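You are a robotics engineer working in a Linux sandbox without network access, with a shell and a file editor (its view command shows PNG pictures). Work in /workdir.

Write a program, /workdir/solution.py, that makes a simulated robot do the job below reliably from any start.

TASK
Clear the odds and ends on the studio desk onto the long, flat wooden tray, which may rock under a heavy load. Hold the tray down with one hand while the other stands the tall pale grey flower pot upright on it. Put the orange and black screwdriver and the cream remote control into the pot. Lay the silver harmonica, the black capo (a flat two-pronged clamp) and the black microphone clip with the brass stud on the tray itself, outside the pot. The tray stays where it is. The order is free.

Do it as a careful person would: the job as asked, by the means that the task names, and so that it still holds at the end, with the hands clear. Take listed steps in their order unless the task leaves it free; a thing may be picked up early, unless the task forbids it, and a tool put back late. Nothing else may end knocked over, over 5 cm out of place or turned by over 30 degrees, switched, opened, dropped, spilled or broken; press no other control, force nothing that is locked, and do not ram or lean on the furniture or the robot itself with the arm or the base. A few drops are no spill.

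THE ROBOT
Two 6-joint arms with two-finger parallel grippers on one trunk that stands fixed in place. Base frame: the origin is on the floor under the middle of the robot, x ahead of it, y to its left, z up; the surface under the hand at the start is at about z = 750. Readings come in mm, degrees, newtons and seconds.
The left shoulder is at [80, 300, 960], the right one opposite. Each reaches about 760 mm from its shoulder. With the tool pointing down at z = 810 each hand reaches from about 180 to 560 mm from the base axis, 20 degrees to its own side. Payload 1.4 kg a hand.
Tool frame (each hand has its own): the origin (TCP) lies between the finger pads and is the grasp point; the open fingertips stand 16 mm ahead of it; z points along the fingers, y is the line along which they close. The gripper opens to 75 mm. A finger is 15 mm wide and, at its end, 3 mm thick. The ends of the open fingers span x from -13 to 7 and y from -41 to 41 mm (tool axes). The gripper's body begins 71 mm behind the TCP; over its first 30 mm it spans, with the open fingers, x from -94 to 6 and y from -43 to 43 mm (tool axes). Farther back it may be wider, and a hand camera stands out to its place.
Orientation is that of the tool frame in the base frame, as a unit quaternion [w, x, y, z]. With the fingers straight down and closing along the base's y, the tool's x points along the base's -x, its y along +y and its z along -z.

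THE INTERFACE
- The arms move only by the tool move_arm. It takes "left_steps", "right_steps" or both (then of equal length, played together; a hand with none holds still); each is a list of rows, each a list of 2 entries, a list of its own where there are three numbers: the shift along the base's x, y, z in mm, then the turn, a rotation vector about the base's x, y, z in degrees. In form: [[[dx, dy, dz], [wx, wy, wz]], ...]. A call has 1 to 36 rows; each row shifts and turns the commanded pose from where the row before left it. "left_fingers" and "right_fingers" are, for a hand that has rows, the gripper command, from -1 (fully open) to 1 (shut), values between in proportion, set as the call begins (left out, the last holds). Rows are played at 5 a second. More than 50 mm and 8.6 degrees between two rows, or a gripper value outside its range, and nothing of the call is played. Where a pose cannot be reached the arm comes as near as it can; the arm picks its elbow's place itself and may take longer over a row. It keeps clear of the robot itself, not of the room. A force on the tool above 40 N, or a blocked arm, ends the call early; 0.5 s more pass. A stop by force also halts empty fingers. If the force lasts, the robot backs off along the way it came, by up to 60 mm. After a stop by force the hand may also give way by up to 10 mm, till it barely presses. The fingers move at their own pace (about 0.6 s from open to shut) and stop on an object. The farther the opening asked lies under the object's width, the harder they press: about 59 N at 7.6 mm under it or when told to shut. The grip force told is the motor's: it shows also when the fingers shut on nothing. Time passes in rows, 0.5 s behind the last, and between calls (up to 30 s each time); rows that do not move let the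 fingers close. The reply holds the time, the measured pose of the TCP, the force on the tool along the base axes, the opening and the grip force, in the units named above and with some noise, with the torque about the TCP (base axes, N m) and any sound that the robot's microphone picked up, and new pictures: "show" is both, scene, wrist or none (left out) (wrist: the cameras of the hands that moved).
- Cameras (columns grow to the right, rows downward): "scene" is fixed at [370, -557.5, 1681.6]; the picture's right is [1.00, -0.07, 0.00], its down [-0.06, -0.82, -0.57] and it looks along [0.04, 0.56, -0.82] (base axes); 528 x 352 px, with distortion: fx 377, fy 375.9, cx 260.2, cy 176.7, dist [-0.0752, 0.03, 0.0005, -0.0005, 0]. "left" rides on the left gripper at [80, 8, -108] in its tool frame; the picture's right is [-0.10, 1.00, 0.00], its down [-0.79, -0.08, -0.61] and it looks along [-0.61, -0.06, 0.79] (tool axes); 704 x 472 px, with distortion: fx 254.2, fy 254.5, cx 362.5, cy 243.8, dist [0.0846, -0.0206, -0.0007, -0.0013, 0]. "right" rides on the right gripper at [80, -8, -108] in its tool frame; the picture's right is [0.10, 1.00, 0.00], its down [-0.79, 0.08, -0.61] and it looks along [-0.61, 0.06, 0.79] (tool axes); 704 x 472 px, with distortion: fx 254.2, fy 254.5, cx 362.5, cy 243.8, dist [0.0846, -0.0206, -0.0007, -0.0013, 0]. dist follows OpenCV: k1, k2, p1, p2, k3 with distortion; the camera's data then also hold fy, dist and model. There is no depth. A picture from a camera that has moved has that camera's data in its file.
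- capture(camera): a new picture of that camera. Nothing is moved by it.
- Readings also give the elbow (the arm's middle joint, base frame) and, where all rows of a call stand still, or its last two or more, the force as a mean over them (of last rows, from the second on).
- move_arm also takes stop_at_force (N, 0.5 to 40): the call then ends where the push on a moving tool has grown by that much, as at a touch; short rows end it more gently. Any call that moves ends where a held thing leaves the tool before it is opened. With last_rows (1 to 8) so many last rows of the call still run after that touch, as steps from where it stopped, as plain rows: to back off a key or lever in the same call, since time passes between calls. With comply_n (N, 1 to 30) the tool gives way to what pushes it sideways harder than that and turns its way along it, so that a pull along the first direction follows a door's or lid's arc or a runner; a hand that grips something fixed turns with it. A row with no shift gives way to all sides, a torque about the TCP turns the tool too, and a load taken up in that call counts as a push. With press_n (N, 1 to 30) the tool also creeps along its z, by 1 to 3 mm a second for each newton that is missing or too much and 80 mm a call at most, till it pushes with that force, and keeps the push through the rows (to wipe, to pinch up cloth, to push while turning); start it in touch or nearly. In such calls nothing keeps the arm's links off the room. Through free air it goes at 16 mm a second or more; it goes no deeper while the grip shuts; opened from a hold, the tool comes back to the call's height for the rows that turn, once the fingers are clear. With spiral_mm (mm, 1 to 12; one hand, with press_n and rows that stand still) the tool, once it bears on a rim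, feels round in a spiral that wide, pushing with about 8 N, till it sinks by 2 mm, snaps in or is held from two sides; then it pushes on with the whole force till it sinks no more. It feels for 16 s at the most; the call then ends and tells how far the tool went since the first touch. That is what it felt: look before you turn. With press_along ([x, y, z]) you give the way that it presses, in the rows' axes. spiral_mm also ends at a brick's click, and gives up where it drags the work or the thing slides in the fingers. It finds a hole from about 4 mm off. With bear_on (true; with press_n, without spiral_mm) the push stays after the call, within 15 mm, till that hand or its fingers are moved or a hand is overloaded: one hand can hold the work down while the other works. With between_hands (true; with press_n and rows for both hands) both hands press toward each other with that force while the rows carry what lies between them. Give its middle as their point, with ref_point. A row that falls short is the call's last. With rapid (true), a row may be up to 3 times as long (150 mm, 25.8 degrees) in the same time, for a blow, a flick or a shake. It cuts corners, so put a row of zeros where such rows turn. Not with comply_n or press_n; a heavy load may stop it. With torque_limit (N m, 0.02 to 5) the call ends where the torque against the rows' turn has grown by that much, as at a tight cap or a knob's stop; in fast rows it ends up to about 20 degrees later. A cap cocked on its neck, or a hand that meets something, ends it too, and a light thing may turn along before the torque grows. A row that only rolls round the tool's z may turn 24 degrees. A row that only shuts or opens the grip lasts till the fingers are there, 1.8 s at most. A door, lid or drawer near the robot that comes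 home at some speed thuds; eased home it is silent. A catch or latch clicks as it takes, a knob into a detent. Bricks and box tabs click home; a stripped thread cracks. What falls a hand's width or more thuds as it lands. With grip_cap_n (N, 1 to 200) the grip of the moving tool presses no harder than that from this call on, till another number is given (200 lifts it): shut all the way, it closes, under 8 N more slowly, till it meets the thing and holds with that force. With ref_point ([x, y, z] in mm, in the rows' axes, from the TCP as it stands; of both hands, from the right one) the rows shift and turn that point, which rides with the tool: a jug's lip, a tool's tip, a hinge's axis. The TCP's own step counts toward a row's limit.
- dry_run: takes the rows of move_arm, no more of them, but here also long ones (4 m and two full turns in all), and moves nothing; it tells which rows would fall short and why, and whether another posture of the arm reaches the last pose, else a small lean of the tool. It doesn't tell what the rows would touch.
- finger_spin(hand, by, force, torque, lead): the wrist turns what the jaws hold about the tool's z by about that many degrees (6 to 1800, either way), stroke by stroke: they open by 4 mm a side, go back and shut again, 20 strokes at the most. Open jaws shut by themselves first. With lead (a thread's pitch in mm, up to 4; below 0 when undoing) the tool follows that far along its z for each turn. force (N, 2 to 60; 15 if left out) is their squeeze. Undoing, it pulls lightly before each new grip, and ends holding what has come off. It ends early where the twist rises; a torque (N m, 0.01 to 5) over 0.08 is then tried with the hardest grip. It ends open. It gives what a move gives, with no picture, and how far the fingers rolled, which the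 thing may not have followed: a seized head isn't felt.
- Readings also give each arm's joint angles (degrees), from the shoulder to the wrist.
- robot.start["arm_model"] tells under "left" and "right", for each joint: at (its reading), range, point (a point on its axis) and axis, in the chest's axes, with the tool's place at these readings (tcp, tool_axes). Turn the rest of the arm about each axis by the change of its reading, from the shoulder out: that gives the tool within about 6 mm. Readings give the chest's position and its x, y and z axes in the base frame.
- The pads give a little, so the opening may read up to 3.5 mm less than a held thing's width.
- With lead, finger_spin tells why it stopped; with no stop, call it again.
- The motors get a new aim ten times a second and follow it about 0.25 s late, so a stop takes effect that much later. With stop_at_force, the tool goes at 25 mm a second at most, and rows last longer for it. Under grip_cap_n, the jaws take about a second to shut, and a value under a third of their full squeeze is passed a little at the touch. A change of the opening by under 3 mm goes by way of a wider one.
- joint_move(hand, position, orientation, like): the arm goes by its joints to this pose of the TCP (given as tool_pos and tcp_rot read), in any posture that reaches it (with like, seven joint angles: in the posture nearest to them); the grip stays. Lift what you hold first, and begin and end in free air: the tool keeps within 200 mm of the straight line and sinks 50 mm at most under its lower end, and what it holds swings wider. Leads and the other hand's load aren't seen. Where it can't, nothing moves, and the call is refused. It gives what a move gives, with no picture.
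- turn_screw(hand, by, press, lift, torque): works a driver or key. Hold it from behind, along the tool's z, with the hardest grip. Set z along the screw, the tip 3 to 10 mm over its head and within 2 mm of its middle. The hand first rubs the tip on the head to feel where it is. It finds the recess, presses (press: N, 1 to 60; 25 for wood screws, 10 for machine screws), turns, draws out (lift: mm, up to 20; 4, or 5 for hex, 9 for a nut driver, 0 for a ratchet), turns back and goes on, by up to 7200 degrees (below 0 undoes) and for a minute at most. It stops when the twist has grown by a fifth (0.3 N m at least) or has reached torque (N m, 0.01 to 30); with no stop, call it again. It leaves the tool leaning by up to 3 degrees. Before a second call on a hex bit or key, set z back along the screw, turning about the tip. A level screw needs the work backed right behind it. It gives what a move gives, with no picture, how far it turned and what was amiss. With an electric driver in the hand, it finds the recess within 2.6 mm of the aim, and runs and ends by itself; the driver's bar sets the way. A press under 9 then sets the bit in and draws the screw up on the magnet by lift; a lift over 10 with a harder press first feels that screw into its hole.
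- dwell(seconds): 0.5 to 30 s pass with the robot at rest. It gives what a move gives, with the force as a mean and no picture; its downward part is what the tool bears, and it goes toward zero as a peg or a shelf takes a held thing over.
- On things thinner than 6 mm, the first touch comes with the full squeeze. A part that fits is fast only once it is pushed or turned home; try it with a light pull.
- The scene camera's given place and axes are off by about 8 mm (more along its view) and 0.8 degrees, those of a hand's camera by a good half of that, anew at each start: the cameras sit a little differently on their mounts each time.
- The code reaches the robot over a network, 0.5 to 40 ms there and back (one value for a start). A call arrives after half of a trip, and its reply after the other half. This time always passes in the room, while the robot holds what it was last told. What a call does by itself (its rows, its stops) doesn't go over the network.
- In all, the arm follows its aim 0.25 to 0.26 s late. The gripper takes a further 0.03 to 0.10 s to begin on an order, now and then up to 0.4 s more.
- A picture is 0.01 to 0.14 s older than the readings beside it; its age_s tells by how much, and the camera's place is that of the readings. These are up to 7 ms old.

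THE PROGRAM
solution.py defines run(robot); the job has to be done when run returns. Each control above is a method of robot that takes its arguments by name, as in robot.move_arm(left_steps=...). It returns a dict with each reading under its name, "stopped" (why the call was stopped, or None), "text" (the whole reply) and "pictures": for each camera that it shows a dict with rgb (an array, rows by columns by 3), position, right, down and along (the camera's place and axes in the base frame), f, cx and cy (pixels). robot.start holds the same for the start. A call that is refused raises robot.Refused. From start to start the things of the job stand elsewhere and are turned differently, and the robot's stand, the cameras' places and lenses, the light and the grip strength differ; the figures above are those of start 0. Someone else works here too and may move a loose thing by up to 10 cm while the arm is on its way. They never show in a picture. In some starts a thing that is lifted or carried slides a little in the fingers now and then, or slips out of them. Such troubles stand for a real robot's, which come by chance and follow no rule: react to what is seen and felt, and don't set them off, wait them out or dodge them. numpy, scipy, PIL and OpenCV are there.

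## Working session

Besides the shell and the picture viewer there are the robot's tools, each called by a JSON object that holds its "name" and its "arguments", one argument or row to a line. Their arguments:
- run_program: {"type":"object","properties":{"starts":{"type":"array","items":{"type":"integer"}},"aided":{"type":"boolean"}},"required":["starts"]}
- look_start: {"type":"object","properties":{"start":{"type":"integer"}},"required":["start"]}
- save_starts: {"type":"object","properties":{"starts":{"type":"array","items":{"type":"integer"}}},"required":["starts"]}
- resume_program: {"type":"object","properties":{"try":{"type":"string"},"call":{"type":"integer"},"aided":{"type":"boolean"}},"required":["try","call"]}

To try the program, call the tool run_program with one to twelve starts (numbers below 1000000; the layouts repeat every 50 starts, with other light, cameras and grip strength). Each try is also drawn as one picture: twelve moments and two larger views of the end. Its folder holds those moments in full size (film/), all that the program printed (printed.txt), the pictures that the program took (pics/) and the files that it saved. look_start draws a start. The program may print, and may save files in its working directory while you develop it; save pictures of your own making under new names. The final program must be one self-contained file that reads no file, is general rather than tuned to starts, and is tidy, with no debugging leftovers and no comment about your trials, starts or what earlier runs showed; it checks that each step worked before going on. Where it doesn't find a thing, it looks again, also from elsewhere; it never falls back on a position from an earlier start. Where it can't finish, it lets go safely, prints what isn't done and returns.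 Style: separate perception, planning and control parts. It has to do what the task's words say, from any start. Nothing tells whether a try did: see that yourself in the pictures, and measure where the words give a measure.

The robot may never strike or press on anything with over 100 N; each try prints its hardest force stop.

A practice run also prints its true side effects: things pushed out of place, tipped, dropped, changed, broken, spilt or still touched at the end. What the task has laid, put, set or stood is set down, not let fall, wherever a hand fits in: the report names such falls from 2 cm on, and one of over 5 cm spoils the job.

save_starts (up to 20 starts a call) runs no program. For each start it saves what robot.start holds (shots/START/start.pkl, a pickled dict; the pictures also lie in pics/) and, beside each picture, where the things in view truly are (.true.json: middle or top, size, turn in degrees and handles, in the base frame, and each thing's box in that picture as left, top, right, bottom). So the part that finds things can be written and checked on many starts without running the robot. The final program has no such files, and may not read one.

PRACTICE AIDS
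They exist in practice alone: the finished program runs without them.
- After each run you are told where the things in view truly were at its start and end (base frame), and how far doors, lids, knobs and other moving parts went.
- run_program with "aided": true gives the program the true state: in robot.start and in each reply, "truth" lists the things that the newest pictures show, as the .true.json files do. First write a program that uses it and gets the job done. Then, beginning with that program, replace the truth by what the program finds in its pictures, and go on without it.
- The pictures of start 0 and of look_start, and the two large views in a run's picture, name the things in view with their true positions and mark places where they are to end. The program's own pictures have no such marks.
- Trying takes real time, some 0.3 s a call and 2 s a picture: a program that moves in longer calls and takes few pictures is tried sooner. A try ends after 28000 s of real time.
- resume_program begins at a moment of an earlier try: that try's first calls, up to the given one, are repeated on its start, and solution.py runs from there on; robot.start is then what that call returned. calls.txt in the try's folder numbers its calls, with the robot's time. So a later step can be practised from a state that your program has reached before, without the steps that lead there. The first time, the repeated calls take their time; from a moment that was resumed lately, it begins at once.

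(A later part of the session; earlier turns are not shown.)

```bash
cd /workdir && cat src/c_perception.py
```

```text
# =============================================================================
# Perception
# =============================================================================

# Lightness, warmth and redness, counted from the desk's: middle and spread.
COLOURS = {"desk": ((-0.05, 0.0, 0.005), (0.32, 0.08, 0.03)),
           "tray": ((0.36, -0.255, 0.07), (0.16, 0.05, 0.025)),
           "shade": ((-0.8, -0.08, 0.035), (0.22, 0.07, 0.028)),
           "black": ((-1.15, -0.3, 0.12), (0.42, 0.22, 0.06)),
           "orange": ((-0.1, 0.5, 0.16), (0.35, 0.2, 0.06)),
           "brass": ((-0.2, 0.4, -0.28), (0.4, 0.3, 0.1)),
           "cream": ((0.35, -0.47, 0.085), (0.22, 0.06, 0.025)),
           "silver": ((-0.15, -0.44, 0.11), (0.5, 0.11, 0.03)),
           "pale": ((0.1, -0.42, 0.115), (0.3, 0.15, 0.03))}
WOODS = ("desk", "tray")
# Dark brown is the desk in deep shade, or a black thing that mirrors it.
IN_SHADE = {"desk": 0.9, "wood": 0.6, "black": 0.5, "silver": 0.1}
ANY_COLOUR = 2.0
DEEPEST_SHADOW = 0.9
LEAST_MATCH, SURE_MATCH = 0.45, 0.5
EXPECTATION = 0.13      # what a match gains by being where the thing is thought to be


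def desk_tones(view):
    pixels = view.project(Grid(*WORK_AREA, 5).points(DESK_Z))
    return sample(view.tone, pixels)[sample(view.clear, pixels) > 0.99]


class Palette:
    """Tells colours apart whatever a camera's cast and a picture's exposure are, with the desk as the measure."""

    def __init__(self, views):
        self.desk = {}
        for hand in HANDS:
            tones = np.vstack([desk_tones(v) for v in views if v.hand == hand])
            tones = tones[tones[:, 0] > np.median(tones[:, 0]) - 0.2]
            self.desk[hand] = np.median(tones[abs(tones[:, 1] - np.percentile(tones[:, 1], 80)) < 0.1], 0)

    def label(self, view):
        """Gives the view, for each colour, how sure each pixel is to have it rather than that of the wood."""
        desk = self.desk[view.hand].copy()
        tones = desk_tones(view)
        tones = tones[(abs(tones - desk) < (0.7, 0.08, 0.08)).all(1)]
        if len(tones) > 50:
            desk[0] = np.median(tones[:, 0])
        odds = {}
        for colour, (middle, spread) in COLOURS.items():
            off = (view.tone - np.float32(desk + middle)) / np.float32(spread)
            odds[colour] = (1 + (off * off).sum(2) / 5) ** -4 / np.float32(np.prod(spread))
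        light = view.tone[..., 0]
        for colour in WOODS:
            odds[colour] *= np.clip((light - np.float32(desk[0] - DEEPEST_SHADOW)) / 0.4, 0, 1) ** 3
        for colour in ("black", "silver"):
            odds[colour] += 20 * np.clip((np.float32(desk[0] - 0.7) - light) / 0.4, 0, 1)
        pale, shade = odds.pop("pale"), odds.pop("shade")
        wood, everything = odds["desk"] + odds["tray"], sum(odds.values()) + ANY_COLOUR
        sure = {colour: own / (everything if colour in WOODS else own + wood + ANY_COLOUR)
                for colour, own in odds.items()}
        sure["wood"] = wood / everything
        for colour, share in IN_SHADE.items():
            sure[colour] += (share - sure[colour]) * shade / (shade + everything)
        roughness = cv2.GaussianBlur(abs(light - cv2.GaussianBlur(light, (0, 0), 3)), (0, 0), 3)
        sure["pale"] = pale / (pale + odds["desk"] + odds["black"] + ANY_COLOUR)
        sure["smooth"] = sure["pale"] / (1 + (roughness / 0.04) ** 4)
        view.colours = {colour: np.uint8(255 * values + 0.5) for colour, values in sure.items()}
        return view


def sharpness(view, points):
    """How finely, and how squarely from above, a view shows level places."""
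    offsets = view.camera.p - points
    return 1e5 * np.maximum(offsets[..., 2], 0) ** 2 / (offsets * offsets).sum(-1) ** 2


def paint(image, corners, value):
    """Fills the convex hull of (column, row) corners."""
    cv2.fillConvexPoly(image, cv2.convexHull(np.rint(corners * 16).astype(np.int32)), value, cv2.LINE_8, 4)


def surroundings(covered, cell):
    """The band round a covered area."""
    distance = cv2.distanceTransform(np.uint8(~covered), cv2.DIST_L2, 3) * cell
    return (distance > 2.5) & (distance < 9)


def footprint(shape, pose, grid, eye=None):
    """Number (from 1) of the part that covers each cell, seen from an eye or else from high above."""
    eye = pose.p + 1e5 * UP if eye is None else eye
    parts = [pose.apply(points) for _, points in shape.parts]
    labels = np.zeros(grid.shape, np.uint8)
    for i in np.argsort([-np.linalg.norm(points.mean(0) - eye) for points in parts]):
        paint(labels, ((cast(parts[i], eye, pose.p[2])[:, :2] - grid.low) / grid.cell)[:, ::-1], int(i) + 1)
    return labels


def silhouette(view, shape, pose):
    """Mask of the pixels that a thing covers in a view, and a few more."""
    mask = np.zeros(view.clear.shape, np.uint8)
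    for _, points in shape.parts:
        inside = np.vstack([points, (points + points.mean(0)) / 2])
        pixels = view.project(pose.apply(inside))
        if (pixels[:, 0] > -900).sum() > 2:
            paint(mask, pixels[pixels[:, 0] > -900], 1)
    return cv2.dilate(mask, np.ones((7, 7), np.uint8))


def cast(points, eye, z):
    """Where the lines from an eye through points meet a level."""
    return eye + (points - eye) * (z - eye[2]) / np.minimum(points[:, 2:] - eye[2], -5)


def plan_view(masks, grid, z, colours):
    """Maps of colours on a level, from the masked pixels of all views together, and how well each cell was seen."""
    points = grid.points(z)
    sums, seen = {colour: np.zeros(grid.shape, np.float32) for colour in colours}, np.full(grid.shape, 1e-3)
    for view, mask in masks.items():
        pixels = view.project(points)
        weight = sample(mask, pixels) * sharpness(view, points) ** 2
        seen += weight
        for colour in colours:
            sums[colour] += weight * view.colour(colour, pixels)
    return {colour: np.float32(total / seen) for colour, total in sums.items()}, seen


def likely_poses(shape, views, grid, allowed, count, around="wood"):
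    """The best places (x, y, yaw) for a shape's footprint on the colour maps."""
    names = np.array([""] + [colour for colour, _ in shape.parts])
    maps, _ = plan_view({v: v.clear for v in views}, grid, DESK_Z + shape.height / 2, {around, *names[1:]})
    for colour, values in maps.items():
        values[~allowed] = 0.7 if colour == around else 0.2
    half = np.ceil((shape.radius + 10) / grid.cell) * grid.cell
    patch = Grid((-half, -half), (half + 1, half + 1), grid.cell)
    best, yaws = np.zeros(grid.shape), np.zeros(grid.shape)
    for yaw in np.arange(-180, 180, min(12, 300 / shape.radius)):
        painted = names[footprint(shape, flat_pose(0, 0, 0, yaw), patch)]
        masks = {colour: np.float32(painted == colour) for colour in set(names[1:])}
        inside = (sum(cv2.filter2D(maps[colour], -1, mask / mask.sum() ** 0.5) for colour, mask in masks.items())
                  / sum(mask.sum() ** 0.5 for mask in masks.values()))
        band = np.float32(surroundings(painted != "", grid.cell))
        score = inside * cv2.filter2D(maps[around], -1, band / band.sum()) * allowed
        yaws[score > best], best = yaw, np.maximum(best, score)
    peaks = np.argwhere((best == ndimage.maximum_filter(best, int(40 / grid.cell))) & (best > 0.15))
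    peaks = sorted(map(tuple, peaks), key=lambda cell: -best[cell])[:count]
    return [(*grid.xy[cell], yaws[cell]) for cell in peaks]


def climb(score, start, steps, strides):
    """Pattern search for the highest score: up to so many strides with these steps, then with ever finer ones."""
    best, top = np.array(start, float), score(np.array(start, float))
    for size in (1, 0.5, 0.25, 0.125):
        for _ in range(strides):
            before = top
            for step in np.vstack([np.diag(steps), -np.diag(steps)]) * size:
                value = score(best + step)
                if value > top:
                    best, top = best + step, value
            if top == before:
                break
    return best, top


class Patch:
    """What one view shows round a thing's place, laid out on the surface under it."""

    def __init__(self, view, shape, pose):
        self.shape, self.eye = shape, view.camera.p
        outline = cast(pose.apply(shape.points), self.eye, pose.p[2])[:, :2]
        self.grid = Grid(outline.min(0) - 20, outline.max(0) + 20, 0.6)
        pixels = view.project(self.grid.points(pose.p[2]))
        self.weight = sample(view.of_desk, pixels) * np.float32(sharpness(view, pose.p))
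        names = ["wood"] + [colour for colour, _ in shape.parts]
        colours = list(dict.fromkeys(names))
        self.colour_of_part = np.array([colours.index(name) for name in names])
        self.maps = np.array([self.weight * view.colour(colour, pixels) for colour in colours])

    def painted(self, pose):
        return self.colour_of_part[footprint(self.shape, pose, self.grid, self.eye)]

    def agreement(self, pose):
        return np.take_along_axis(self.maps, self.painted(pose)[None], 0).sum()

    def tally(self, pose, lenient):
        """Agreeing and seen area of the band round the thing, and of each of its colours.

        The band should show wood; if lenient, anything but the thing's main colour counts nearly as much.
        """
        labels, maps = self.painted(pose), list(self.maps)
        areas = [surroundings(labels > 0, self.grid.cell)] + [labels == n for n in range(1, len(maps))]
        if lenient:
            main = maps[1 + np.argmax([area.sum() for area in areas[1:]])]
            maps[0] = np.maximum(maps[0], 0.75 * (self.weight - main))
        return np.array([[agreeing[area].sum(), self.weight[area].sum()] for agreeing, area in zip(maps, areas)])


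def visibility(view, shape, pose):
    return sample(view.of_desk, view.project(pose.apply(shape.points))).mean()


def shows_well(view, shape, pose):
    if shape is POT:
        return sample(view.clear, view.project(pose.p + ring(POT_RADII[-1], POT_HEIGHT))).mean() > 0.4
    return visibility(view, shape, pose) > 0.9 and sharpness(view, pose.p) > 0.7


def fit_thing(shape, pose, views, strides=6, lenient=False):
    """The pose near a guess at which a lying thing best fits the views, and how well it does (0 to 1)."""
    worth = {v: visibility(v, shape, pose) ** 2 * sharpness(v, pose.p) for v in views}
    patches = [Patch(v, shape, pose) for v in sorted(views, key=worth.get)[-4:]
               if worth[v] > max(0.04, 0.15 * max(worth.values()))]
    if not patches:
        return pose, 0.0

    def posed(x):
        return flat_pose(x[0], x[1], pose.p[2], x[2])

    best, _ = climb(lambda x: sum(patch.agreement(posed(x)) for patch in patches),
                    (*pose.p[:2], pose.yaw), (3, 3, 240 / shape.radius), strides)
    agreeing, seen = (sum(patch.tally(posed(best), lenient) for patch in patches) + (0, 1e-6)).T
    shown = min(1.0, 2 * max(visibility(v, shape, posed(best)) for v in views))
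    return posed(best), shown * agreeing[0] / seen[0] * np.average(agreeing[1:] / seen[1:], weights=seen[1:] ** 0.5)


def pot_paleness(views, feet):
    """How much of a pot's body, standing at each of these places, the views show smooth and pale."""
    body = feet[:, None] + np.vstack([ring(radius - 18, z, 5) for radius, z in ((62, 30), (67, 90), (71, 150))])
    total, seen = np.zeros(len(feet)), np.full(len(feet), 3.0)
    for view in views:
        pixels = view.project(body)
        clear = sample(view.clear, pixels)
        total, seen = total + (clear * view.colour("smooth", pixels)).sum(1), seen + clear.sum(1)
    return total / seen


def pot_contrast(views, feet):
    """How clearly the views show the rim and the sides of a pot standing at each of these places."""
    total, seen = np.zeros(len(feet)), np.full(len(feet), 15.0)
    levels = np.linspace(25, 175, 12)
    radii = np.interp(levels, POT_LEVELS, POT_RADII)
    rim = np.array([ring(POT_RADII[-1] + off, POT_HEIGHT, 24) for off in (2.5, -2.5, -2.5 - POT_WALL, 2.5 - POT_WALL)])
    for view in views:
        dx, dy, dz = (view.camera.p - feet).T
        aside = np.arccos(np.minimum((POT_RADII[-1] + 0.07 * (dz - POT_HEIGHT)) / np.hypot(dx, dy), 1))
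        pairs = [np.broadcast_to(np.hstack([rim[:2], rim[2:]]), (len(feet), 2, 48, 3))]
        for bearing in (np.arctan2(dy, dx) + aside, np.arctan2(dy, dx) - aside):
            outward = np.c_[np.cos(bearing), np.sin(bearing), 0 * bearing][:, None, None]
            pairs.append(outward * (radii + [[2.5], [-2.5]])[..., None] + levels[:, None] * UP)
        pixels = view.project(feet[:, None, None] + np.concatenate(pairs, 2))
        tones, clear = sample(view.tone, pixels), sample(view.clear, pixels).min(1)
        step = np.linalg.norm((tones[:, 0] - tones[:, 1]) * (1, 2, 2), axis=2)
        edge = view.colour("pale", pixels[:, 1]) * step ** 2 / (step ** 2 + 0.1 ** 2)
        total, seen = total + (clear * edge).sum(1), seen + clear.sum(1)
    return total / seen


def fit_pot(feet, views, strides=6):
    """The pot's pose near the best of these places, and how well it fits (0 to 1)."""
    paleness = pot_paleness(views, feet)
    palest = np.argsort(paleness)[-2500:]
    foot = feet[palest[(paleness[palest] * pot_contrast(views, feet[palest]) ** 2).argmax()]]
    best, contrast = climb(lambda x: pot_contrast(views, x[None])[0] - 3e-4 * (x[2] - foot[2]) ** 2,
                           foot, (3, 3, 2), strides)
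    return Pose(best), contrast * min(1.0, pot_paleness(views, best[None])[0] / 0.35)


def pot_contents(view, pose):
    """The shares of the pot's mouth in which a view from above shows orange, and corners: the pot itself has none."""
    mouth = np.zeros(view.clear.shape, np.uint8)
    opening = view.project(pose.p + ring(POT_RADII[-1] - POT_WALL - 6, POT_HEIGHT))
    if (opening[:, 0] > -900).sum() > 2:
        paint(mouth, opening[opening[:, 0] > -900], 1)
    inside = mouth * cv2.erode(view.clear, np.ones((15, 15)))
    corners = cv2.cornerMinEigenVal(cv2.GaussianBlur(view.tone[..., 0], (0, 0), 1), 9) > 1.5e-3
    return [(inside * marked).sum() / (inside.sum() + 1) for marked in (view.colours["orange"] > 127, corners)]


def find_tray(views):
    grid = Grid(*WORK_AREA, 3)
    for x, y, yaw in likely_poses(TRAY, views, grid, np.ones(grid.shape, bool), 1, around="desk"):
        return flat_pose(x, y, DESK_Z, yaw % 180 - 180)
    raise Trouble("the tray is not to be seen")


def find_front_edge(views, tray):
    """The desk's front edge as a pose on it, with x pointing onto the desk."""
    grid = Grid(tray.p[:2] - (190, 450), tray.p[:2] + (-40, 450), 1.5)
    desk = plan_view({v: v.clear for v in views}, grid, DESK_Z, ["desk"])[0]["desk"]
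    line = block([-3, 3], np.arange(-440, 440, 4), [0]).reshape(2, -1, 3)

    def contrast(edge):
        off, on = grid.lookup(desk, edge.apply(line)).mean(1)
        return on - off

    return max((flat_pose(tray.p[0] - back, tray.p[1], DESK_Z, yaw)
                for back, yaw in lattice(np.arange(60, 160, 1.5), np.arange(-4, 4.1, 0.2))), key=contrast)


def signed_distance(mask, cell):
    """Distance to a masked area, below zero inside it."""
    outside, inside = (cv2.distanceTransform(np.uint8(m), cv2.DIST_L2, 5) for m in (~mask, mask))
    return (outside - inside + np.where(mask, 0.5, -0.5)) * cell


def around(place):
    """The area in which a thing may be that was moved from a place, or fell there."""
    return place[:2] - 170, place[:2] + 170


class Scene:
    """What is known of the desk: the tray, where the things are, and the gear that is in the way."""

    def __init__(self, calibration, views):
        self.calibration, self.survey, self.close_ups = calibration, views, []
        calibration.fit_mounts(views)
        calibration.adjust(views)
        self.palette = Palette(views)
        for view in views:
            self.palette.label(view)
            view.features = None
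        self.tray = calibration.adjust(views, find_tray(views))
        self.front_edge = find_front_edge(views, self.tray)
        self.grid = Grid(*WORK_AREA, 2)
        self.poses = {}         # where each thing is thought to be
        self.lost = set()       # things that have not been seen there
        self.in_pot = set()     # things that left the fingers over the pot
        self.overview, self.sightings, self.gear = views, [], None
        self.take_in(views)

    def take_in(self, views):
        """Finds all things anew in views of the whole desk."""
        found = [shape for shape in (POT, SCREWDRIVER, REMOTE, HARMONICA, CAPO, CLIP)
                 if shape not in self.in_pot and self.find(shape, views)]
        self.overview, self.sightings, self.gear = views, [(shape, self.poses[shape]) for shape in found], None

    def level_at(self, xy):
        on_tray = (abs(self.tray.local([*xy, DESK_Z])[:2]) < BED_HIGH).all()
        return DESK_Z + TRAY_BED * on_tray

    def on_tray(self, shape):
        """Whether all that a thing rests on is over the tray."""
        points = self.tray.local(self.poses[shape].apply(ring(POT_RADII[0] - 5, 0) if shape is POT else 0.9 * shape.outline))
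        return ((points[:, :2] > (BED_LOW if shape is POT else -BED_HIGH)) & (points[:, :2] < BED_HIGH)).all()

    def learn_from(self, view):
        """Makes the arms' models right for the posture in which a close view was taken."""
        self.close_ups = self.close_ups[-7:] + [view]
        self.calibration.adjust(self.survey + self.close_ups, self.tray, settled=True)

    def prepare(self, views):
        """Gives each view its colours, and marks the pixels that show the desk."""
        for view in views:
            if view.colours is None:
                self.palette.label(view)
            rows, columns = view.clear.shape
            pixels = lattice(np.arange(1.5, rows, 4), np.arange(1.5, columns, 4))[:, ::-1]
            depth = self.front_edge.local(view.on_level(pixels, DESK_Z))[:, 0].reshape(len(range(2, rows, 4)), -1)
            view.of_desk = view.clear * (cv2.resize(depth, (columns, rows)) > 2)
            if POT in self.poses:
                view.of_desk *= 1 - silhouette(view, POT, self.poses[POT])

    def fit_in_place(self, shape, views, strides=6):
        known = self.poses[shape]
        if shape is POT:
            feet = Grid(known.p[:2] - 4 * strides, known.p[:2] + 4 * strides + 1, 4).points(self.level_at(known.p[:2]))
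            return fit_pot(feet.reshape(-1, 3), views, strides)
        return fit_thing(shape, known, views, strides, lenient=True)

    def fit_within(self, shape, views, area):
        grid = Grid(*np.clip(area, *REACH_AREA), 5 if shape is POT else 2)
        allowed = self.front_edge.local(grid.points(DESK_Z))[..., 0] > 2
        if shape is POT:
            return fit_pot(grid.points(DESK_Z + TRAY_BED / 2)[allowed], views)
        for other in self.poses.keys() - self.lost - {shape}:
            allowed &= footprint(other, self.poses[other], grid) == 0
        fits = [fit_thing(shape, flat_pose(x, y, self.level_at((x, y)), yaw), views)
                for x, y, yaw in likely_poses(shape, views, grid, allowed, 4)]
        fits = [fit for fit in fits if grid.lookup(allowed, fit[0].p)]
        note("   fits", [(p.p[:2].round(), round(p.yaw), round(float(q), 2)) for p, q in fits])  #DBG
        return max(fits, key=lambda fit: fit[1], default=(Pose(), 0))

    def accept(self, shape, pose, match):
        seen(self, shape, pose, match)  #DBG
        if match < LEAST_MATCH:
            self.lost.add(shape)
            return False
        self.poses[shape] = pose
        self.lost.discard(shape)
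        self.in_pot.discard(shape)
        if not self.on_tray(shape) and all(pose.gap(former)[0] > 10 for _, former in self.sightings):
            self.sightings.append((shape, pose))
            self.gear = None
        return True

    def check(self, shape, views):
        """Whether the views show a thing at or near its place; its pose is then brought up to date."""
        self.prepare(views)
        pose, match = self.fit_in_place(shape, views)
        match *= pose.gap(self.poses[shape])[0] < 20
        fits = [(pose, match + EXPECTATION)]
        if match < 0.7:
            fits.append(self.fit_within(shape, views, around(self.poses[shape].p)))
        return self.accept(shape, *max(fits, key=lambda fit: fit[1]))

    def find(self, shape, views, area=REACH_AREA):
        """Whether the views show a thing anywhere in an area; its pose is then brought up to date."""
        self.prepare(views)
        return self.accept(shape, *self.fit_within(shape, views, area))

    def follow(self, views):
        """Follows each thing that the views happen to show well away from its place; returns those things."""
        self.prepare(views)
        moved = set()
        for shape in self.poses.keys() - self.lost:
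            known = self.poses[shape]
            good = [view for view in views if shows_well(view, shape, known)]
            match_here = self.fit_in_place(shape, good, strides=1)[1] if good else 1.0
            if match_here < SURE_MATCH:
                pose, match = self.fit_within(shape, good, around(known.p))
                note("   follow", shape.name, round(known.gap(pose)[0]), f"q{match_here:.2f}/{match:.2f}")  #DBG
                if match > max(SURE_MATCH, match_here + EXPECTATION):
                    self.accept(shape, pose, match)
                    moved.add(shape)
        return moved

    def expect(self, shape, pose):
        """Takes a thing that left the fingers at this pose to be right under it, until it is seen."""
        self.poses[shape] = flat_pose(*pose.p[:2], self.level_at(pose.p[:2]), pose.yaw * (shape is not POT))
        self.lost.add(shape)
        if shape in FOR_POT and self.poses[shape].gap(self.poses[POT])[0] < POT_RADII[-1] + 30:
            self.in_pot.add(shape)

    def shows_in_pot(self, shape, view):
        """Whether a view from above shows a thing inside the pot."""
        self.prepare([view])
        orange, corners = pot_contents(view, self.fit_in_place(POT, [view], strides=2)[0])
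        note("   inpot", f"{orange:.4f} {corners:.4f}")  #DBG
        return orange > 0.006 if shape is SCREWDRIVER else corners > 0.012

    def gear_distances(self):
        """Maps of the distance to the gear and to the leads: all that is not bare desk, the tray or one of the things."""
        if self.gear is None:
            masks = {view: view.of_desk.copy() for view in self.overview}
            for (view, mask), sighting in itertools.product(masks.items(), self.sightings):
                mask *= 1 - silhouette(view, *sighting)
            maps, seen = plan_view(masks, self.grid, DESK_Z + 2, ["desk", "tray"])
            by_tray = signed_distance(footprint(TRAY, self.tray, self.grid) > 0, self.grid.cell) < 8
            taken = maps["desk"] + np.where(by_tray, 1, 0.25) * maps["tray"] < 0.3
            taken = taken[tuple(ndimage.distance_transform_edt(seen < 0.02, return_distances=False, return_indices=True))]
            taken &= self.front_edge.local(self.grid.points(DESK_Z))[..., 0] > 8
            for sighting in self.sightings:
                taken &= signed_distance(footprint(*sighting, self.grid) > 0, self.grid.cell) > 3
            pieces, _ = ndimage.label(taken, np.ones((3, 3)))
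            bulky, slim = ndimage.binary_opening(taken, np.ones((5, 5))), taken & (np.bincount(pieces.ravel())[pieces] > 25)
            self.gear = signed_distance(bulky, self.grid.cell), signed_distance(slim, self.grid.cell)
        return self.gear
```

```bash
cd /workdir && cat src/b_calib.py; cat dev/dbg.txt; cat dev/mc.py dev/pl8.py s.sh n.sh dev/ed.py
```

```text
# =============================================================================
# Calibration: where the cameras and the fingers truly are
# =============================================================================

# Outline of a finger as its camera sees it (tool axes, y counted from the pad),
# from the outer root over the tip down the back edge; then the carriage's edge.
FINGER_OUTLINE = np.array([[10.8, 20.8, -58.9], [8.1, 23.3, -54.3], [6.9, 7.1, -12.1], [6.9, 2.3, 14.9],
                           [5.3, 0.2, 16.3], [-6.4, -0.3, 14.1], [-39.5, 1.2, -24.2],
                           [9.3, -12.8, -64.8], [9.3, -31.5, -64.7]])
FINGER_EDGES = [(0, 1, 4), (1, 2, 12), (2, 3, 6), (3, 4, 2), (4, 5, 4), (5, 6, 12)]
CARRIAGE_EDGE = (7, 8, 6)
# The tray's upper edges, anticlockwise; its x runs along it and its raised strip is at -y.
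TRAY_EDGES = np.array([[[220, 75, 8], [-220, 75, 8]], [[-220, 75, 8], [-220, -50, 8]],
                       [[-220, -75, 14], [220, -75, 14]], [[220, -50, 8], [220, 75, 8]]], float)
MOUNT_SPREAD = np.array([4, 4, 4, 0.3, 0.3, 0.3])


def nominal_mount(hand):
    """The camera's pose in the tool frame as built."""
    s = SIDE[hand]
    axes = [[-0.0976 * s, 0.9952, 0], [-0.7872, -0.0772 * s, -0.6118], [-0.6089, -0.0597 * s, 0.7910]]
    return Pose([79.8, 7.7 * s, -108], turn(turn_vector(np.transpose(axes))))


def nudged(pose, change):
    return Pose(pose.p + change[:3], turn(change[3:]) @ pose.R)


def outline_pixels(view, camera, points, tangents):
    """Pixels of outline points and the picture normals there."""
    pixels = view.project(points, camera)
    along = unit(view.project(points + 0.01 * tangents, camera) - pixels)
    return pixels, np.stack([along[..., 1], -along[..., 0]], -1)


def finger_outline(view):
    points, tangents = [], []
    for side in (-1, 1):
        for a, b, count in FINGER_EDGES + [CARRIAGE_EDGE] * (side == SIDE[view.hand]):
            run = FINGER_OUTLINE[b] - FINGER_OUTLINE[a]
            shares = (np.arange(count)[:, None] + 0.5) / count * 0.8 + 0.1
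            points.append((FINGER_OUTLINE[a] + shares * run + [0, view.opening / 2, 0]) * [1, side, 1])
            tangents.append(np.tile(-side * run * [1, side, 1], (count, 1)))
    return np.vstack(points), np.vstack(tangents)


def fit_mount(views):
    """The camera's pose on the hand, from the outline of the dark open fingers in its pictures."""
    view, nominal = views[0], nominal_mount(views[0].hand)
    light = np.mean([np.sqrt(v.rgb.max(2).astype(np.float32)) for v in views], 0)
    points, tangents = finger_outline(view)

    def contrast(shifts):
        pixels, normals = outline_pixels(view, nominal, points - shifts[:, None], tangents)
        return np.clip(sample(light, pixels + 2.5 * normals) - sample(light, pixels - 2.5 * normals), -1, 2).mean(1)

    shifts = lattice(*[np.arange(-14, 14.1, 1)] * 3)
    change = np.r_[shifts[np.concatenate([contrast(some) for some in np.array_split(shifts, 20)]).argmax()], 0, 0, 0]
    offsets = np.arange(-4, 4.1, 0.2)
    for _ in range(3):
        pixels, normals = outline_pixels(view, nudged(nominal, change), points, tangents)
        across = pixels[:, None] + offsets[:, None] * normals[:, None]
        rise = sample(light, across + normals[:, None]) ** 2 - sample(light, across - normals[:, None]) ** 2
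        edge = across[np.arange(len(points)), rise.argmax(1)]

        def misfit(x):
            off = ((view.project(points, nudged(nominal, x)) - edge) * normals).sum(1)
            return np.r_[off[rise.max(1) > 6] / 0.7, x / MOUNT_SPREAD]

        change = least_squares(misfit, change, loss="soft_l1").x
    return nudged(nominal, change)


def uncovered_pixels(view, mount):
    """Mask of the picture without the fingers and the gripper's body."""
    covered = np.zeros(view.rgb.shape[:2], np.uint8)
    finger = np.vstack([FINGER_OUTLINE[:7], [[-75, 1, -66], [-40, 23, -72], [9, 23, -68]]])
    body = lattice([-90, 10], [-43, -20, 0, 20, 43], [-64, -80, -105])
    outlines = [view.project((finger + [0, view.opening / 2, 0]) * [1, side, 1], mount) for side in (-1, 1)]
    corners = view.project(body, mount)
    corners = corners[corners[:, 0] > -900]
    corners = np.vstack([corners, corners + [0, 300]])
    outlines.append(cv2.convexHull(corners.astype(np.float32)))
    for outline in outlines:
        cv2.fillPoly(covered, [np.rint(outline).astype(np.int32)], 1)
    covered[:3] = 1
    return 1 - cv2.dilate(covered, np.ones((7, 7), np.uint8)).astype(np.float32)


class ArmModel:
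    """Turns an arm's readings into true poses: joint offsets, sag under its own weight, camera mount."""

    # Spread of the unknowns: six joint offsets, four compliances (degrees per N m), the mount.
    SPREAD = np.array([0.7, 0.7, 0.7, 2.5, 2.5, 3.5, 0.06, 0.1, 0.4, 0.4, 0.5, 0.5, 0.5, 0.2, 0.2, 0.2])
    PLAY = np.array([0.12, 0.1, 0.1, 0.2, 0.2, 0.2])
    LIMIT_MARGIN = np.array([4, 4, 12, 3, 6, 3])

    def __init__(self, start, hand):
        self.chain = Chain(start, hand)
        self.finger_mount = nominal_mount(hand)
        self.errors = np.zeros(len(self.SPREAD))

    @property
    def mount(self):
        return nudged(self.finger_mount, self.errors[10:])

    def bending(self, angles):
        """Matrix from the offsets and compliances to the error of each joint."""
        p, R, points, axes = (part[0] for part in self.chain.forward(angles))
        centres = np.array([points[0], points[1:3].mean(0), points[2:4].mean(0), points[4], points[5],
                            p + R @ [-44, 0, -90]])
        weights = -np.outer([0, 14, 10, 4.5, 4, 5], UP) / 1000
        torques = [axes[j] @ np.cross(centres[j:] - points[j], weights[j:]).sum(0) for j in range(6)]
        return np.hstack([np.eye(6), np.diag(torques)[:, 1:5]])

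    def true_pose(self, reading, angles, play=0.0):
        true_angles = angles + self.bending(angles) @ self.errors[:10] + play
        return self.chain.pose(true_angles) @ self.chain.pose(angles).inverse() @ reading

    def postures(self, poses):
        """True joint angles for true poses, and whether the arm reaches each with ease."""
        return self.chain.solve(poses, self.LIMIT_MARGIN, self.errors[:6])

    def readings_for(self, poses):
        """What the motors read when the tool truly is at each of these poses."""
        angles, _ = self.chain.solve(poses, offsets=self.errors[:6])
        return [self.chain.pose(q - self.bending(q) @ self.errors[:10]) @ self.chain.pose(q).inverse() @ t
                for q, t in zip(angles, poses)]

    def camera_slopes(self, view):
        """How the camera's place and turn (radians) change with the errors and with the joints' play."""
        _, R, points, axes = (part[0] for part in self.chain.forward(view.angles))
        joints = np.radians(np.vstack([np.cross(axes, view.camera.p - points).T, axes.T]))
        mount = np.block([[R, np.zeros((3, 3))], [np.zeros((3, 3)), np.radians(R)]])
        return np.hstack([joints @ self.bending(view.angles), mount]), joints


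def desk_features(view):
    """SIFT features of the picture as seen from straight above: pixels and descriptors."""
    height = view.camera.p[2] - DESK_Z
    reach = 1.9 * height
    grid = Grid(np.maximum(view.camera.p[:2] - reach, (150, -750)),
                np.minimum(view.camera.p[:2] + reach, (880, 750)), np.clip(height / 380, 0.5, 0.9))
    pixels = view.project(grid.points(DESK_Z + 15)).astype(np.float32)
    grey = sample(cv2.cvtColor(view.rgb, cv2.COLOR_RGB2GRAY), pixels)
    mask = cv2.erode((sample(view.clear, pixels) > 0.99).astype(np.uint8), np.ones((13, 13), np.uint8))
    sift = cv2.SIFT_create(nfeatures=2500, contrastThreshold=0.015, edgeThreshold=6)
    spots = {k.pt: cv2.KeyPoint(*k.pt, k.size, 0, k.response, k.octave)
             for k in sift.detect(grey, mask) if k.size * grid.cell < 14}
    spots, descriptors = sift.compute(grey, list(spots.values()))
    if not spots:
        return np.zeros((0, 2)), np.zeros((0, 128), np.float32)
    return (sample(pixels, np.array([k.pt for k in spots])),
            np.sqrt(descriptors / np.maximum(descriptors.sum(1, keepdims=True), 1)))


def match_features(a, b):
    """Index pairs of the features that two views share."""
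    (pixels_a, marks_a), (pixels_b, marks_b) = a.features, b.features
    if min(len(pixels_a), len(pixels_b)) < 10:
        return np.zeros((0, 2), int)
    unlike = np.sqrt(np.maximum(2 - 2 * marks_a @ marks_b.T, 0))
    at_a, at_b = np.float32(a.on_level(pixels_a, DESK_Z + 15)), np.float32(b.on_level(pixels_b, DESK_Z + 15))
    unlike[np.hypot(at_a[:, :1] - at_b[:, 0], at_a[:, 1:2] - at_b[:, 1]) > 80] = 0.8
    best = unlike.argmin(1)
    first, second = np.partition(unlike, 1, axis=1)[:, :2].T
    good = np.flatnonzero((first < 0.75 * second) & (first < 0.42)
                          & (unlike.argmin(0)[best] == np.arange(len(best))))
    return np.c_[good, best[good]]


def feature_products(views, seen_in, track, bearings, points, tolerance):
    """Per view and feature, the products of the slopes by camera (6), by place (3) and the miss (1)."""
    rays = np.einsum("nij,nj->ni", np.array([v.camera.R for v in views])[seen_in], bearings)
    offsets = points[track] - np.array([v.camera.p for v in views])[seen_in]
    toward, distance = unit(offsets), np.linalg.norm(offsets, axis=1)
    miss = 300 * np.linalg.norm(toward - rays, axis=1)
    weight = (300 / 0.7 / np.sqrt(1 + (miss / tolerance) ** 2))[:, None, None]
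    by_point = weight * (np.eye(3) - toward[:, :, None] * toward[:, None]) / distance[:, None, None]
    by_turn = weight * np.cross(np.eye(3), rays[:, None])
    terms = np.concatenate([-by_point, by_turn, by_point, weight * (toward - rays)[..., None]], 2)
    products = np.zeros((len(views), len(points), 10, 10))
    products[seen_in, track] = terms.transpose(0, 2, 1) @ terms
    return products


def tray_edge_terms(view, tray, tolerance):
    """How far the tray's outline in a view lies from where it should, with the slopes by camera and by tray."""
    ends = tray.apply(TRAY_EDGES)
    shares = np.linspace(0.04, 0.96, 12)[:, None, None]
    points = (ends[:, 0] + shares * (ends[:, 1] - ends[:, 0])).reshape(-1, 3)
    tangents = np.tile(unit(ends[:, 1] - ends[:, 0]), (len(shares), 1))
    offsets = points - view.camera.p
    distance, outward = np.linalg.norm(offsets, axis=1)[:, None], unit(np.cross(offsets, tangents))
    steps = np.arange(-3 - tolerance, 3 + tolerance, 0.2)
    pixels = view.project(points[:, None] + steps[:, None] / 300 * (distance * outward)[:, None])
    rise = ndimage.gaussian_filter1d(sample(view.tone, pixels)[..., 1], 4, order=1, mode="nearest")
    good = ((rise.max(1) > 0.006) & (sample(view.clear, pixels).min(1) > 0.99)
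            & ((np.cross(tangents, UP) * offsets).sum(1) > 0))
    miss = steps[rise.argmax(1)]
    weight = good / 0.7 / np.sqrt(1 + (miss / tolerance) ** 2)
    by_shift = 300 * weight[:, None] * outward / distance
    by_turn = 300 * weight[:, None] * np.cross(offsets / distance, outward)
    by_yaw = np.radians((by_shift * np.cross(UP, points - tray.p)).sum(1))
    view.dbg = (miss * distance[:, 0] / 300, good)  #DBG
    return weight * miss, np.hstack([by_shift, by_turn]), -np.c_[by_shift[:, :2], by_yaw]


class Calibration:
    """Finds both arms' errors by a bundle adjustment over the survey pictures."""

    def __init__(self, start):
        self.arms = {hand: ArmModel(start, hand) for hand in HANDS}
        self.matches = {}

    def place(self, view, play=0.0):
        arm = self.arms[view.hand]
        view.camera = arm.true_pose(view.reading, view.angles, play) @ arm.mount

    def view(self, reply, hand):
        view = View(reply, hand)
        self.place(view)
        view.clear = uncovered_pixels(view, self.arms[hand].mount)
        return view

    def fit_mounts(self, views):
        for hand, arm in self.arms.items():
            arm.finger_mount = fit_mount([v for v in views if v.hand == hand])
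        for view in views:
            self.place(view)
            view.clear = uncovered_pixels(view, self.arms[view.hand].mount)

    def tracks(self, views):
        """Features seen in three views or more: view, point, pixel of each sighting."""
        fresh = [view for view in views if view.features is None]
        for view in fresh:
            view.features = desk_features(view)
        self.matches = {(a, b): match_features(a, b) if a in fresh or b in fresh else self.matches[a, b]
                        for a, b in itertools.combinations(views, 2)}
        first = np.cumsum([0] + [len(v.features[0]) for v in views])
        links = np.vstack([pairs + first[[views.index(a), views.index(b)]] for (a, b), pairs in self.matches.items()])
        _, track = connected_components(coo_matrix((np.ones(len(links)), links.T), (first[-1],) * 2), False)
        seen_in = np.repeat(np.arange(len(views)), np.diff(first))
        counts = coo_matrix((np.ones(len(track)), (track, seen_in))).toarray()
        keep = ((counts.sum(1) >= 3) & (counts.max(1) == 1))[track]
        if keep.sum() < 30:
            raise Trouble("the pictures have too little in common to measure the arms")
        pixels = np.vstack([v.features[0] for v in views])
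        return seen_in[keep], np.unique(track[keep], return_inverse=True)[1], pixels[keep]

    def adjust(self, views, tray=None, settled=False):
        """Gauss-Newton over the arms' errors, each view's joint play, the tray's pose and the features' places.

        The tray, once it is found, gives the scale and the level.  Returns its better pose,
        unless that is settled.
        """
        seen_in, track, pixels = self.tracks(views)
        count, size = len(views), len(ArmModel.SPREAD)
        bearings, points = np.zeros((len(track), 3)), np.zeros((track.max() + 1, 3))
        for i in np.unique(seen_in):
            bearings[seen_in == i] = views[i].bearings(pixels[seen_in == i])
            points[track[seen_in == i]] = views[i].on_level(pixels[seen_in == i], DESK_Z + 15)
        x = np.concatenate([self.arms[hand].errors for hand in HANDS] + [np.zeros(6 * count + 3)])
        prior = np.r_[ArmModel.SPREAD, ArmModel.SPREAD, np.tile(ArmModel.PLAY, count),
                      np.full(3, 0.01 if settled else 50)] ** -2.0
        for tolerance in np.maximum(12 * 0.7 ** np.arange(*((2, 12) if settled else (0, 20))), 0.6):
            slopes = np.zeros((count, 6, len(x)))
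            for i, view in enumerate(views):
                own = slice(size * HANDS.index(view.hand), size * (HANDS.index(view.hand) + 1))
                play = slice(2 * size + 6 * i, 2 * size + 6 * i + 6)
                self.arms[view.hand].errors = x[own]
                self.place(view, x[play])
                slopes[i, :, own], slopes[i, :, play] = self.arms[view.hand].camera_slopes(view)
            products = feature_products(views, seen_in, track, bearings, points, tolerance)
            per_view, per_point = products.sum(1), products.sum(0)
            spread = np.linalg.inv(per_point[:, 6:9, 6:9] + 1e-3 * np.eye(3))
            coupling = np.einsum("vcx,vpck->xpk", slopes, products[:, :, :6, 6:9], optimize=True)
            carried = np.einsum("xpk,pkl->xpl", coupling, spread).reshape(len(x), -1)
            normal = (np.einsum("vcx,vcd,vdy->xy", slopes, per_view[:, :6, :6], slopes, optimize=True)
                      - carried @ coupling.reshape(len(x), -1).T + np.diag(prior))
            slope = (np.einsum("vcx,vc->x", slopes, per_view[:, :6, 9])
                     - carried @ per_point[:, 6:9, 9].ravel() + prior * x)
            moved = tray and flat_pose(*(tray.p[:2] + x[-3:-1]), DESK_Z, tray.yaw + x[-1])
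            for view, by_unknowns in zip(views, slopes) if tray else ():
                miss, by_camera, by_tray = tray_edge_terms(view, moved, tolerance)
                rows = by_camera @ by_unknowns
                rows[:, -3:] = by_tray
                normal, slope = normal + rows.T @ rows, slope + rows.T @ miss
            step = -np.linalg.solve(normal, slope)
            x = x + step
            points -= np.einsum("pkl,pl->pk", spread, per_point[:, 6:9, 9] + np.tensordot(step, coupling, 1))
        self.dbg = (x, points, np.linalg.inv(normal))  #DBG
        return moved

import pickle, time, traceback
np.set_printoptions(precision=1, suppress=True, linewidth=200)
LOG, NOTES, TRUTH, ERRS = [], [], {}, []
TN = {"tray": "keyboard tray", "screwdriver": "cross screwdriver"}
def note(*a):
    NOTES.append(" ".join(str(x) for x in a))
def log(arms, rows, options):
    L = arms.reply
    if not LOG:
        TRUTH.update({t["name"]: dict(t, n=0) for t in arms.robot.start.get("truth", [])})
    LOG.append(L)
    ERRS.append({h: arms.calibration.arms[h].errors.copy() for h in HANDS})
    if L.get("pictures"):
        TRUTH.update({t["name"]: dict(t, n=len(LOG)) for t in L.get("truth", [])})
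    for h in rows:
        P = arms.pose(h)
        note(f"  #{len(LOG)} t{L['time_s']:.0f} {h[0]} n{len(rows[h])}", {k[-7:]: np.round(np.array(v, float), 2).tolist() for k, v in options.items()} or "", P.p, "F", L.get(h + "_mean force") or L[h + "_ft_force"], "w", L[h + "_width"], L[h + "_grasp_force"], "pic" if L.get("pictures") else "", (L["stopped"] or "")[:110], *[f"{k}={v}" for k, v in L.items() if "sound" in k or "heard" in k or "pressing" in k])
def true_of(scene, shape):
    t, y = TRUTH.get(TN.get(shape.name, shape.name)), TRUTH.get("keyboard tray")
    if not t:
        return None, None
    M = scene.tray @ flat_pose(*y["centre"][:2], 750, y["yaw"]).inverse()
    return M @ flat_pose(*t["centre"][:2], t["foot_top_z"][0], t["yaw"] + 90 * (shape.name == REMOTE.name)), t
def seen(scene, shape, pose, match):
    P, t = true_of(scene, shape)
    note("   seen", shape.name, pose.p, round(pose.yaw), f"q{match:.2f}", *(["off", pose.p - P.p, round((pose.yaw - P.yaw + 90) % 180 - 90), "tilt", t["tilt"], "@", t["n"]] if P else []))
def planned(w, shape, plan):
    if not plan:
        return note("PLAN", shape.name, "none")
    c, g, d = plan
    P, E = g.pose(w.scene.poses[shape]), d.release @ g.on_thing.inverse()
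    note(f"PLAN {shape.name} c{c:.1f} {g.hand} grip{shape.grips.index(g.grip)} op{g.opening:.0f}", P.p, "z", P.R[:, 2].round(2).tolist(), "->", w.scene.tray.local(E.p).round(), d.release.p, d.release.R[:, 2].round(2).tolist())
def peek(w):
    if not TRUTH:
        return
    shape, g = w.load.shape, w.load.grasp
    w.arms.view(g.hand)
    P, t = true_of(w.scene, shape)
    E = w.arms.pose(g.hand) @ g.on_thing.inverse()
    note("   peek true-model", np.r_[P.p[:2], t["centre"][2]] - E.apply(shape.height / 2 * UP), "yaw", round((P.yaw - E.yaw + 90) % 180 - 90), "tilt", t["tilt"], round(np.degrees(np.arccos(E.R[2, 2]))), "foot", t["foot_top_z"][0], round(E.apply(shape.points)[:, 2].min()), "@", t["n"])
def dump(robot, w):
    note(traceback.format_exc()[-1500:], "cpu", round(time.process_time()))
    open("notes.txt", "w").write("\n".join(NOTES) + "\n")
    sc = w.scene
    extra = dict(mounts={h: (a.finger_mount.p, a.finger_mount.R) for h, a in w.calibration.arms.items()}, errs=ERRS)
    if sc:
        extra.update(tray=(sc.tray.p, sc.tray.R), edge=(sc.front_edge.p, sc.front_edge.R), desk=sc.palette.desk, gear=sc.gear_distances()[0].astype(np.float32), lead=sc.gear_distances()[1].astype(np.float32))
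    pickle.dump(dict(log=[robot.start] + LOG, **extra), open("log.pkl", "wb"))

_work = Worker.work
def work(self):
    try:
        _work(self)
    finally:
        dump(self.arms.robot, self)
Worker.work = work
"""displace each thing at random and see whether there is a plan"""
from lib import *
import re
sol.note=lambda *a:None
RES=[]
sol.planned=lambda w,sh,plan:RES.append(plan)
N={s.name[:4]:s for s in TN}
def light(run):
    f=f'/workdir/dev/light/{run}.pkl'
    if not os.path.exists(f):
        import sv
        R,sc,_=sv.survey(run);os.makedirs('/workdir/dev/light',exist_ok=True);n=len(R.L)-1
        pp=lambda P:(P.p,P.R)
        start={k:v for k,v in R.L[0].items() if k!='pictures'}
        first={s.name:pp(sc.poses[s]) for s in sc.poses};end={s.name:pp(R.true(n,s)) for s in TN}
        pickle.dump(dict(start=start,err={h:sc.calibration.arms[h].errors for h in HANDS},tray=pp(sc.tray),edge=pp(sc.front_edge),gear=sc.gear_distances(),first=first,end=end),open(f,'wb'))
    D=pickle.load(open(f,'rb'));sc=Scene.__new__(Scene);sc.calibration=Calibration(D['start'])
    for h in HANDS: sc.calibration.arms[h].errors=D['err'][h]
    sc.tray=Pose(*D['tray']);sc.front_edge=Pose(*D['edge']);sc.grid=Grid(*WORK_AREA,2);sc.gear=D['gear'];sc.lost=set();sc.in_pot=set();sc.sightings=[]
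    return sc,{s:Pose(*D['first'][s.name]) for s in ORDER},{s:Pose(*D['end'][s.name]) for s in ORDER}
def dense(sh): return polyline(list(sh.outline)+[sh.outline[0]],5)
def cases(runs,sh,count,seed=0):
    for run in runs:
        rng=np.random.default_rng(seed+int(run.split('start')[1]))
        sc,first,end=light(run);k=ORDER.index(sh)
        base={s:(end[s] if i<k else first[s]) for i,s in enumerate(ORDER) if not (i<k and s in FOR_POT)};base[POT]=Pose(base[POT].p);got=0
        for _ in range(3000):
            P=first[sh].shifted(turn(rng.uniform(0,360)*UP)@[rng.uniform(20,100),0,0]);pts=P.apply(dense(sh)*(.88 if sh is POT else 1))
            if sc.grid.lookup(sc.gear[0],pts).min()<2 or (abs(sc.tray.local(pts)[:,:2])-BED_HIGH).max(1).min()<4 or sc.front_edge.local(pts)[:,0].min()<0: continue
            if any(distance_to(o,Q,pts+7*UP).min()<5 or np.hypot(*(Q.p-P.p)[:2])<(75 if POT in (o,sh) else 25) for o,Q in base.items() if o is not sh): continue
            sc.poses={**base,sh:P};yield run,sc,P,np.r_[end[POT].p[:2],758]
            got+=1
            if got==count: break
ALL=[os.path.basename(d) for d in sorted(glob.glob('/workdir/runs/01[3-6]*')) if os.path.exists(d+'/log.pkl') and '014_start10' not in d]
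if __name__=='__main__':
  pl=Planner(None)
  for a in sys.argv[2:]:
    sh=N[a];C=[];bad=[];t=time.time()
    for run,sc,P,place in cases(ALL,sh,int(sys.argv[1])):
        pl.scene=sc;pl.best_transfer(sh,place,[]);c=RES[-1][0] if RES[-1] else 999;C.append(c)
        if c>25: bad.append(f'{run[9:]}:{c:.0f}@{P.p[0]-sc.tray.p[0]:.0f},{P.p[1]-sc.tray.p[1]:.0f}')
    print(sh.name,np.histogram(C,[0,12,25,100,900,1e4])[0],f'{time.time()-t:.0f}s',' '.join(bad[:24]),flush=True)
from mc import *
pl=Planner(None)
for a in sys.argv[1:]:
  sh=N[a]
  for run in ALL:
    sc,first,end=light(run);k=ORDER.index(sh);pl.scene=sc;t=time.time()
    sc.poses={s:(end[s] if i<k else first[s]) for i,s in enumerate(ORDER) if not (i<k and s in FOR_POT)};sc.poses[POT]=Pose(sc.poses[POT].p)
    plan=pl.best_transfer(sh,np.r_[end[POT].p[:2],758],[])
    if not plan: print(run,'none');continue
    g,d=plan;room=pl.room(g.hand,sc.poses,without=sh);P=[g.pose(sc.poses[sh],b) for b in (0,12,30,55)]
    print(run,round(sc.tray.p[0]),f'c{RES[-1][0]:.1f}',g.hand,sh.grips.index(g.grip),g.opening,P[0].R[:,2],g.retreat,room.slack_in(room.arm.postures(P)[0],g.opening).round(),f'{time.time()-t:.1f}s')
# compact summary of a run's notes
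for d in /workdir/runs/$1*; do echo "== $(basename $d)"; python - "$d" <<'P'
import sys,re
out=''
for l in open(sys.argv[1]+'/notes.txt'):
    l=re.sub(' +',' ',l.strip()).replace('[ ','[').replace('np.float64','')
    m=re.match(r'seen (\w{4}).*? \[(.*?)\] (-?\d+) q([\d.]+)(?: off \[(.*?)\] (-?\d+) tilt (\d+))?',l)
    if m:
        out+=f' {m[1]}:{m[4][1:]}'
        if m[5]:
            o=[float(x) for x in m[5].split()]
            if max(map(abs,o[:2]))>3.5: out+=f'({o[0]:.0f},{o[1]:.0f})'
            if int(m[7])>1: out+=f't{m[7]}'
    elif l.startswith('PLAN'):
        m=re.match(r'PLAN (\w{4}).*? c([\d.]+) (\w)\w+ grip(\d+) op(\d+).*?z (\[.*?\]) -> (\[.*?\])',l)
        out+='\n '+(f'{m[1]} c{m[2]} {m[3]}{m[4]}/{m[5]} z{m[6]} ->{m[7]}'.replace(', ',' ').replace('. ',' ').replace('0.','.') if m else l)
    elif l.startswith('peek'):
        m=re.match(r'peek true-model \[(.*?)\] yaw (-?\d+) tilt (\d+) (\d+)',l);o=[round(float(x)) for x in m[1].split()]
        if max(map(abs,o))>5 or abs(int(m[3])-int(m[4]))>3: out+=f' PK{o}t{int(m[3])-int(m[4])}'.replace(', ',',')
    elif l.startswith(('TROUBLE','search','NO ROUTE','inpot','pot place','Traceback')) or 'Error' in l: out+=' <'+l[:90]+'>'
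    elif l.startswith('#') and ('stopped' in l or 'sound' in l or 'heard' in l): out+=' <'+l.split()[0]+' '+('touch' if 'as was asked' in l else re.sub(r'.*?(stopped|sound|heard)',r'\1',l,count=1)[:70])+'>'
print(out)
P
done
# usage: n.sh run [from-pattern] [to-pattern]
cut -c1-200 /workdir/runs/$1*/notes.txt | sed 's/ \+/ /g; s/\[ /[/g; s/np.float64//g' | awk '/^ err/{printf "%s", $0; next}{printf "\n%s", $0}' | sed -n "/${2:-PLAN}/,/${3:-NEVER}/p"
def sub(f,*pairs):
    f={'a':'a_base','s':'a_shapes','b':'b_calib','c':'c_perception','d':'d_planning','e':'e_control'}.get(f,f)
    f=f if '/' in f else '/workdir/src/'+f+'.py'
    s=open(f).read()
    for a,b in zip(pairs[::2],pairs[1::2]):
        if isinstance(a,tuple):
            i=s.index(a[0]);j=s.index(a[1],i) if a[1] else len(s);s=s[:i]+b+s[j:]
        else:
            assert s.count(a)==1,(f,a,s.count(a))
            s=s.replace(a,b)
    open(f,'w').write(s)
```

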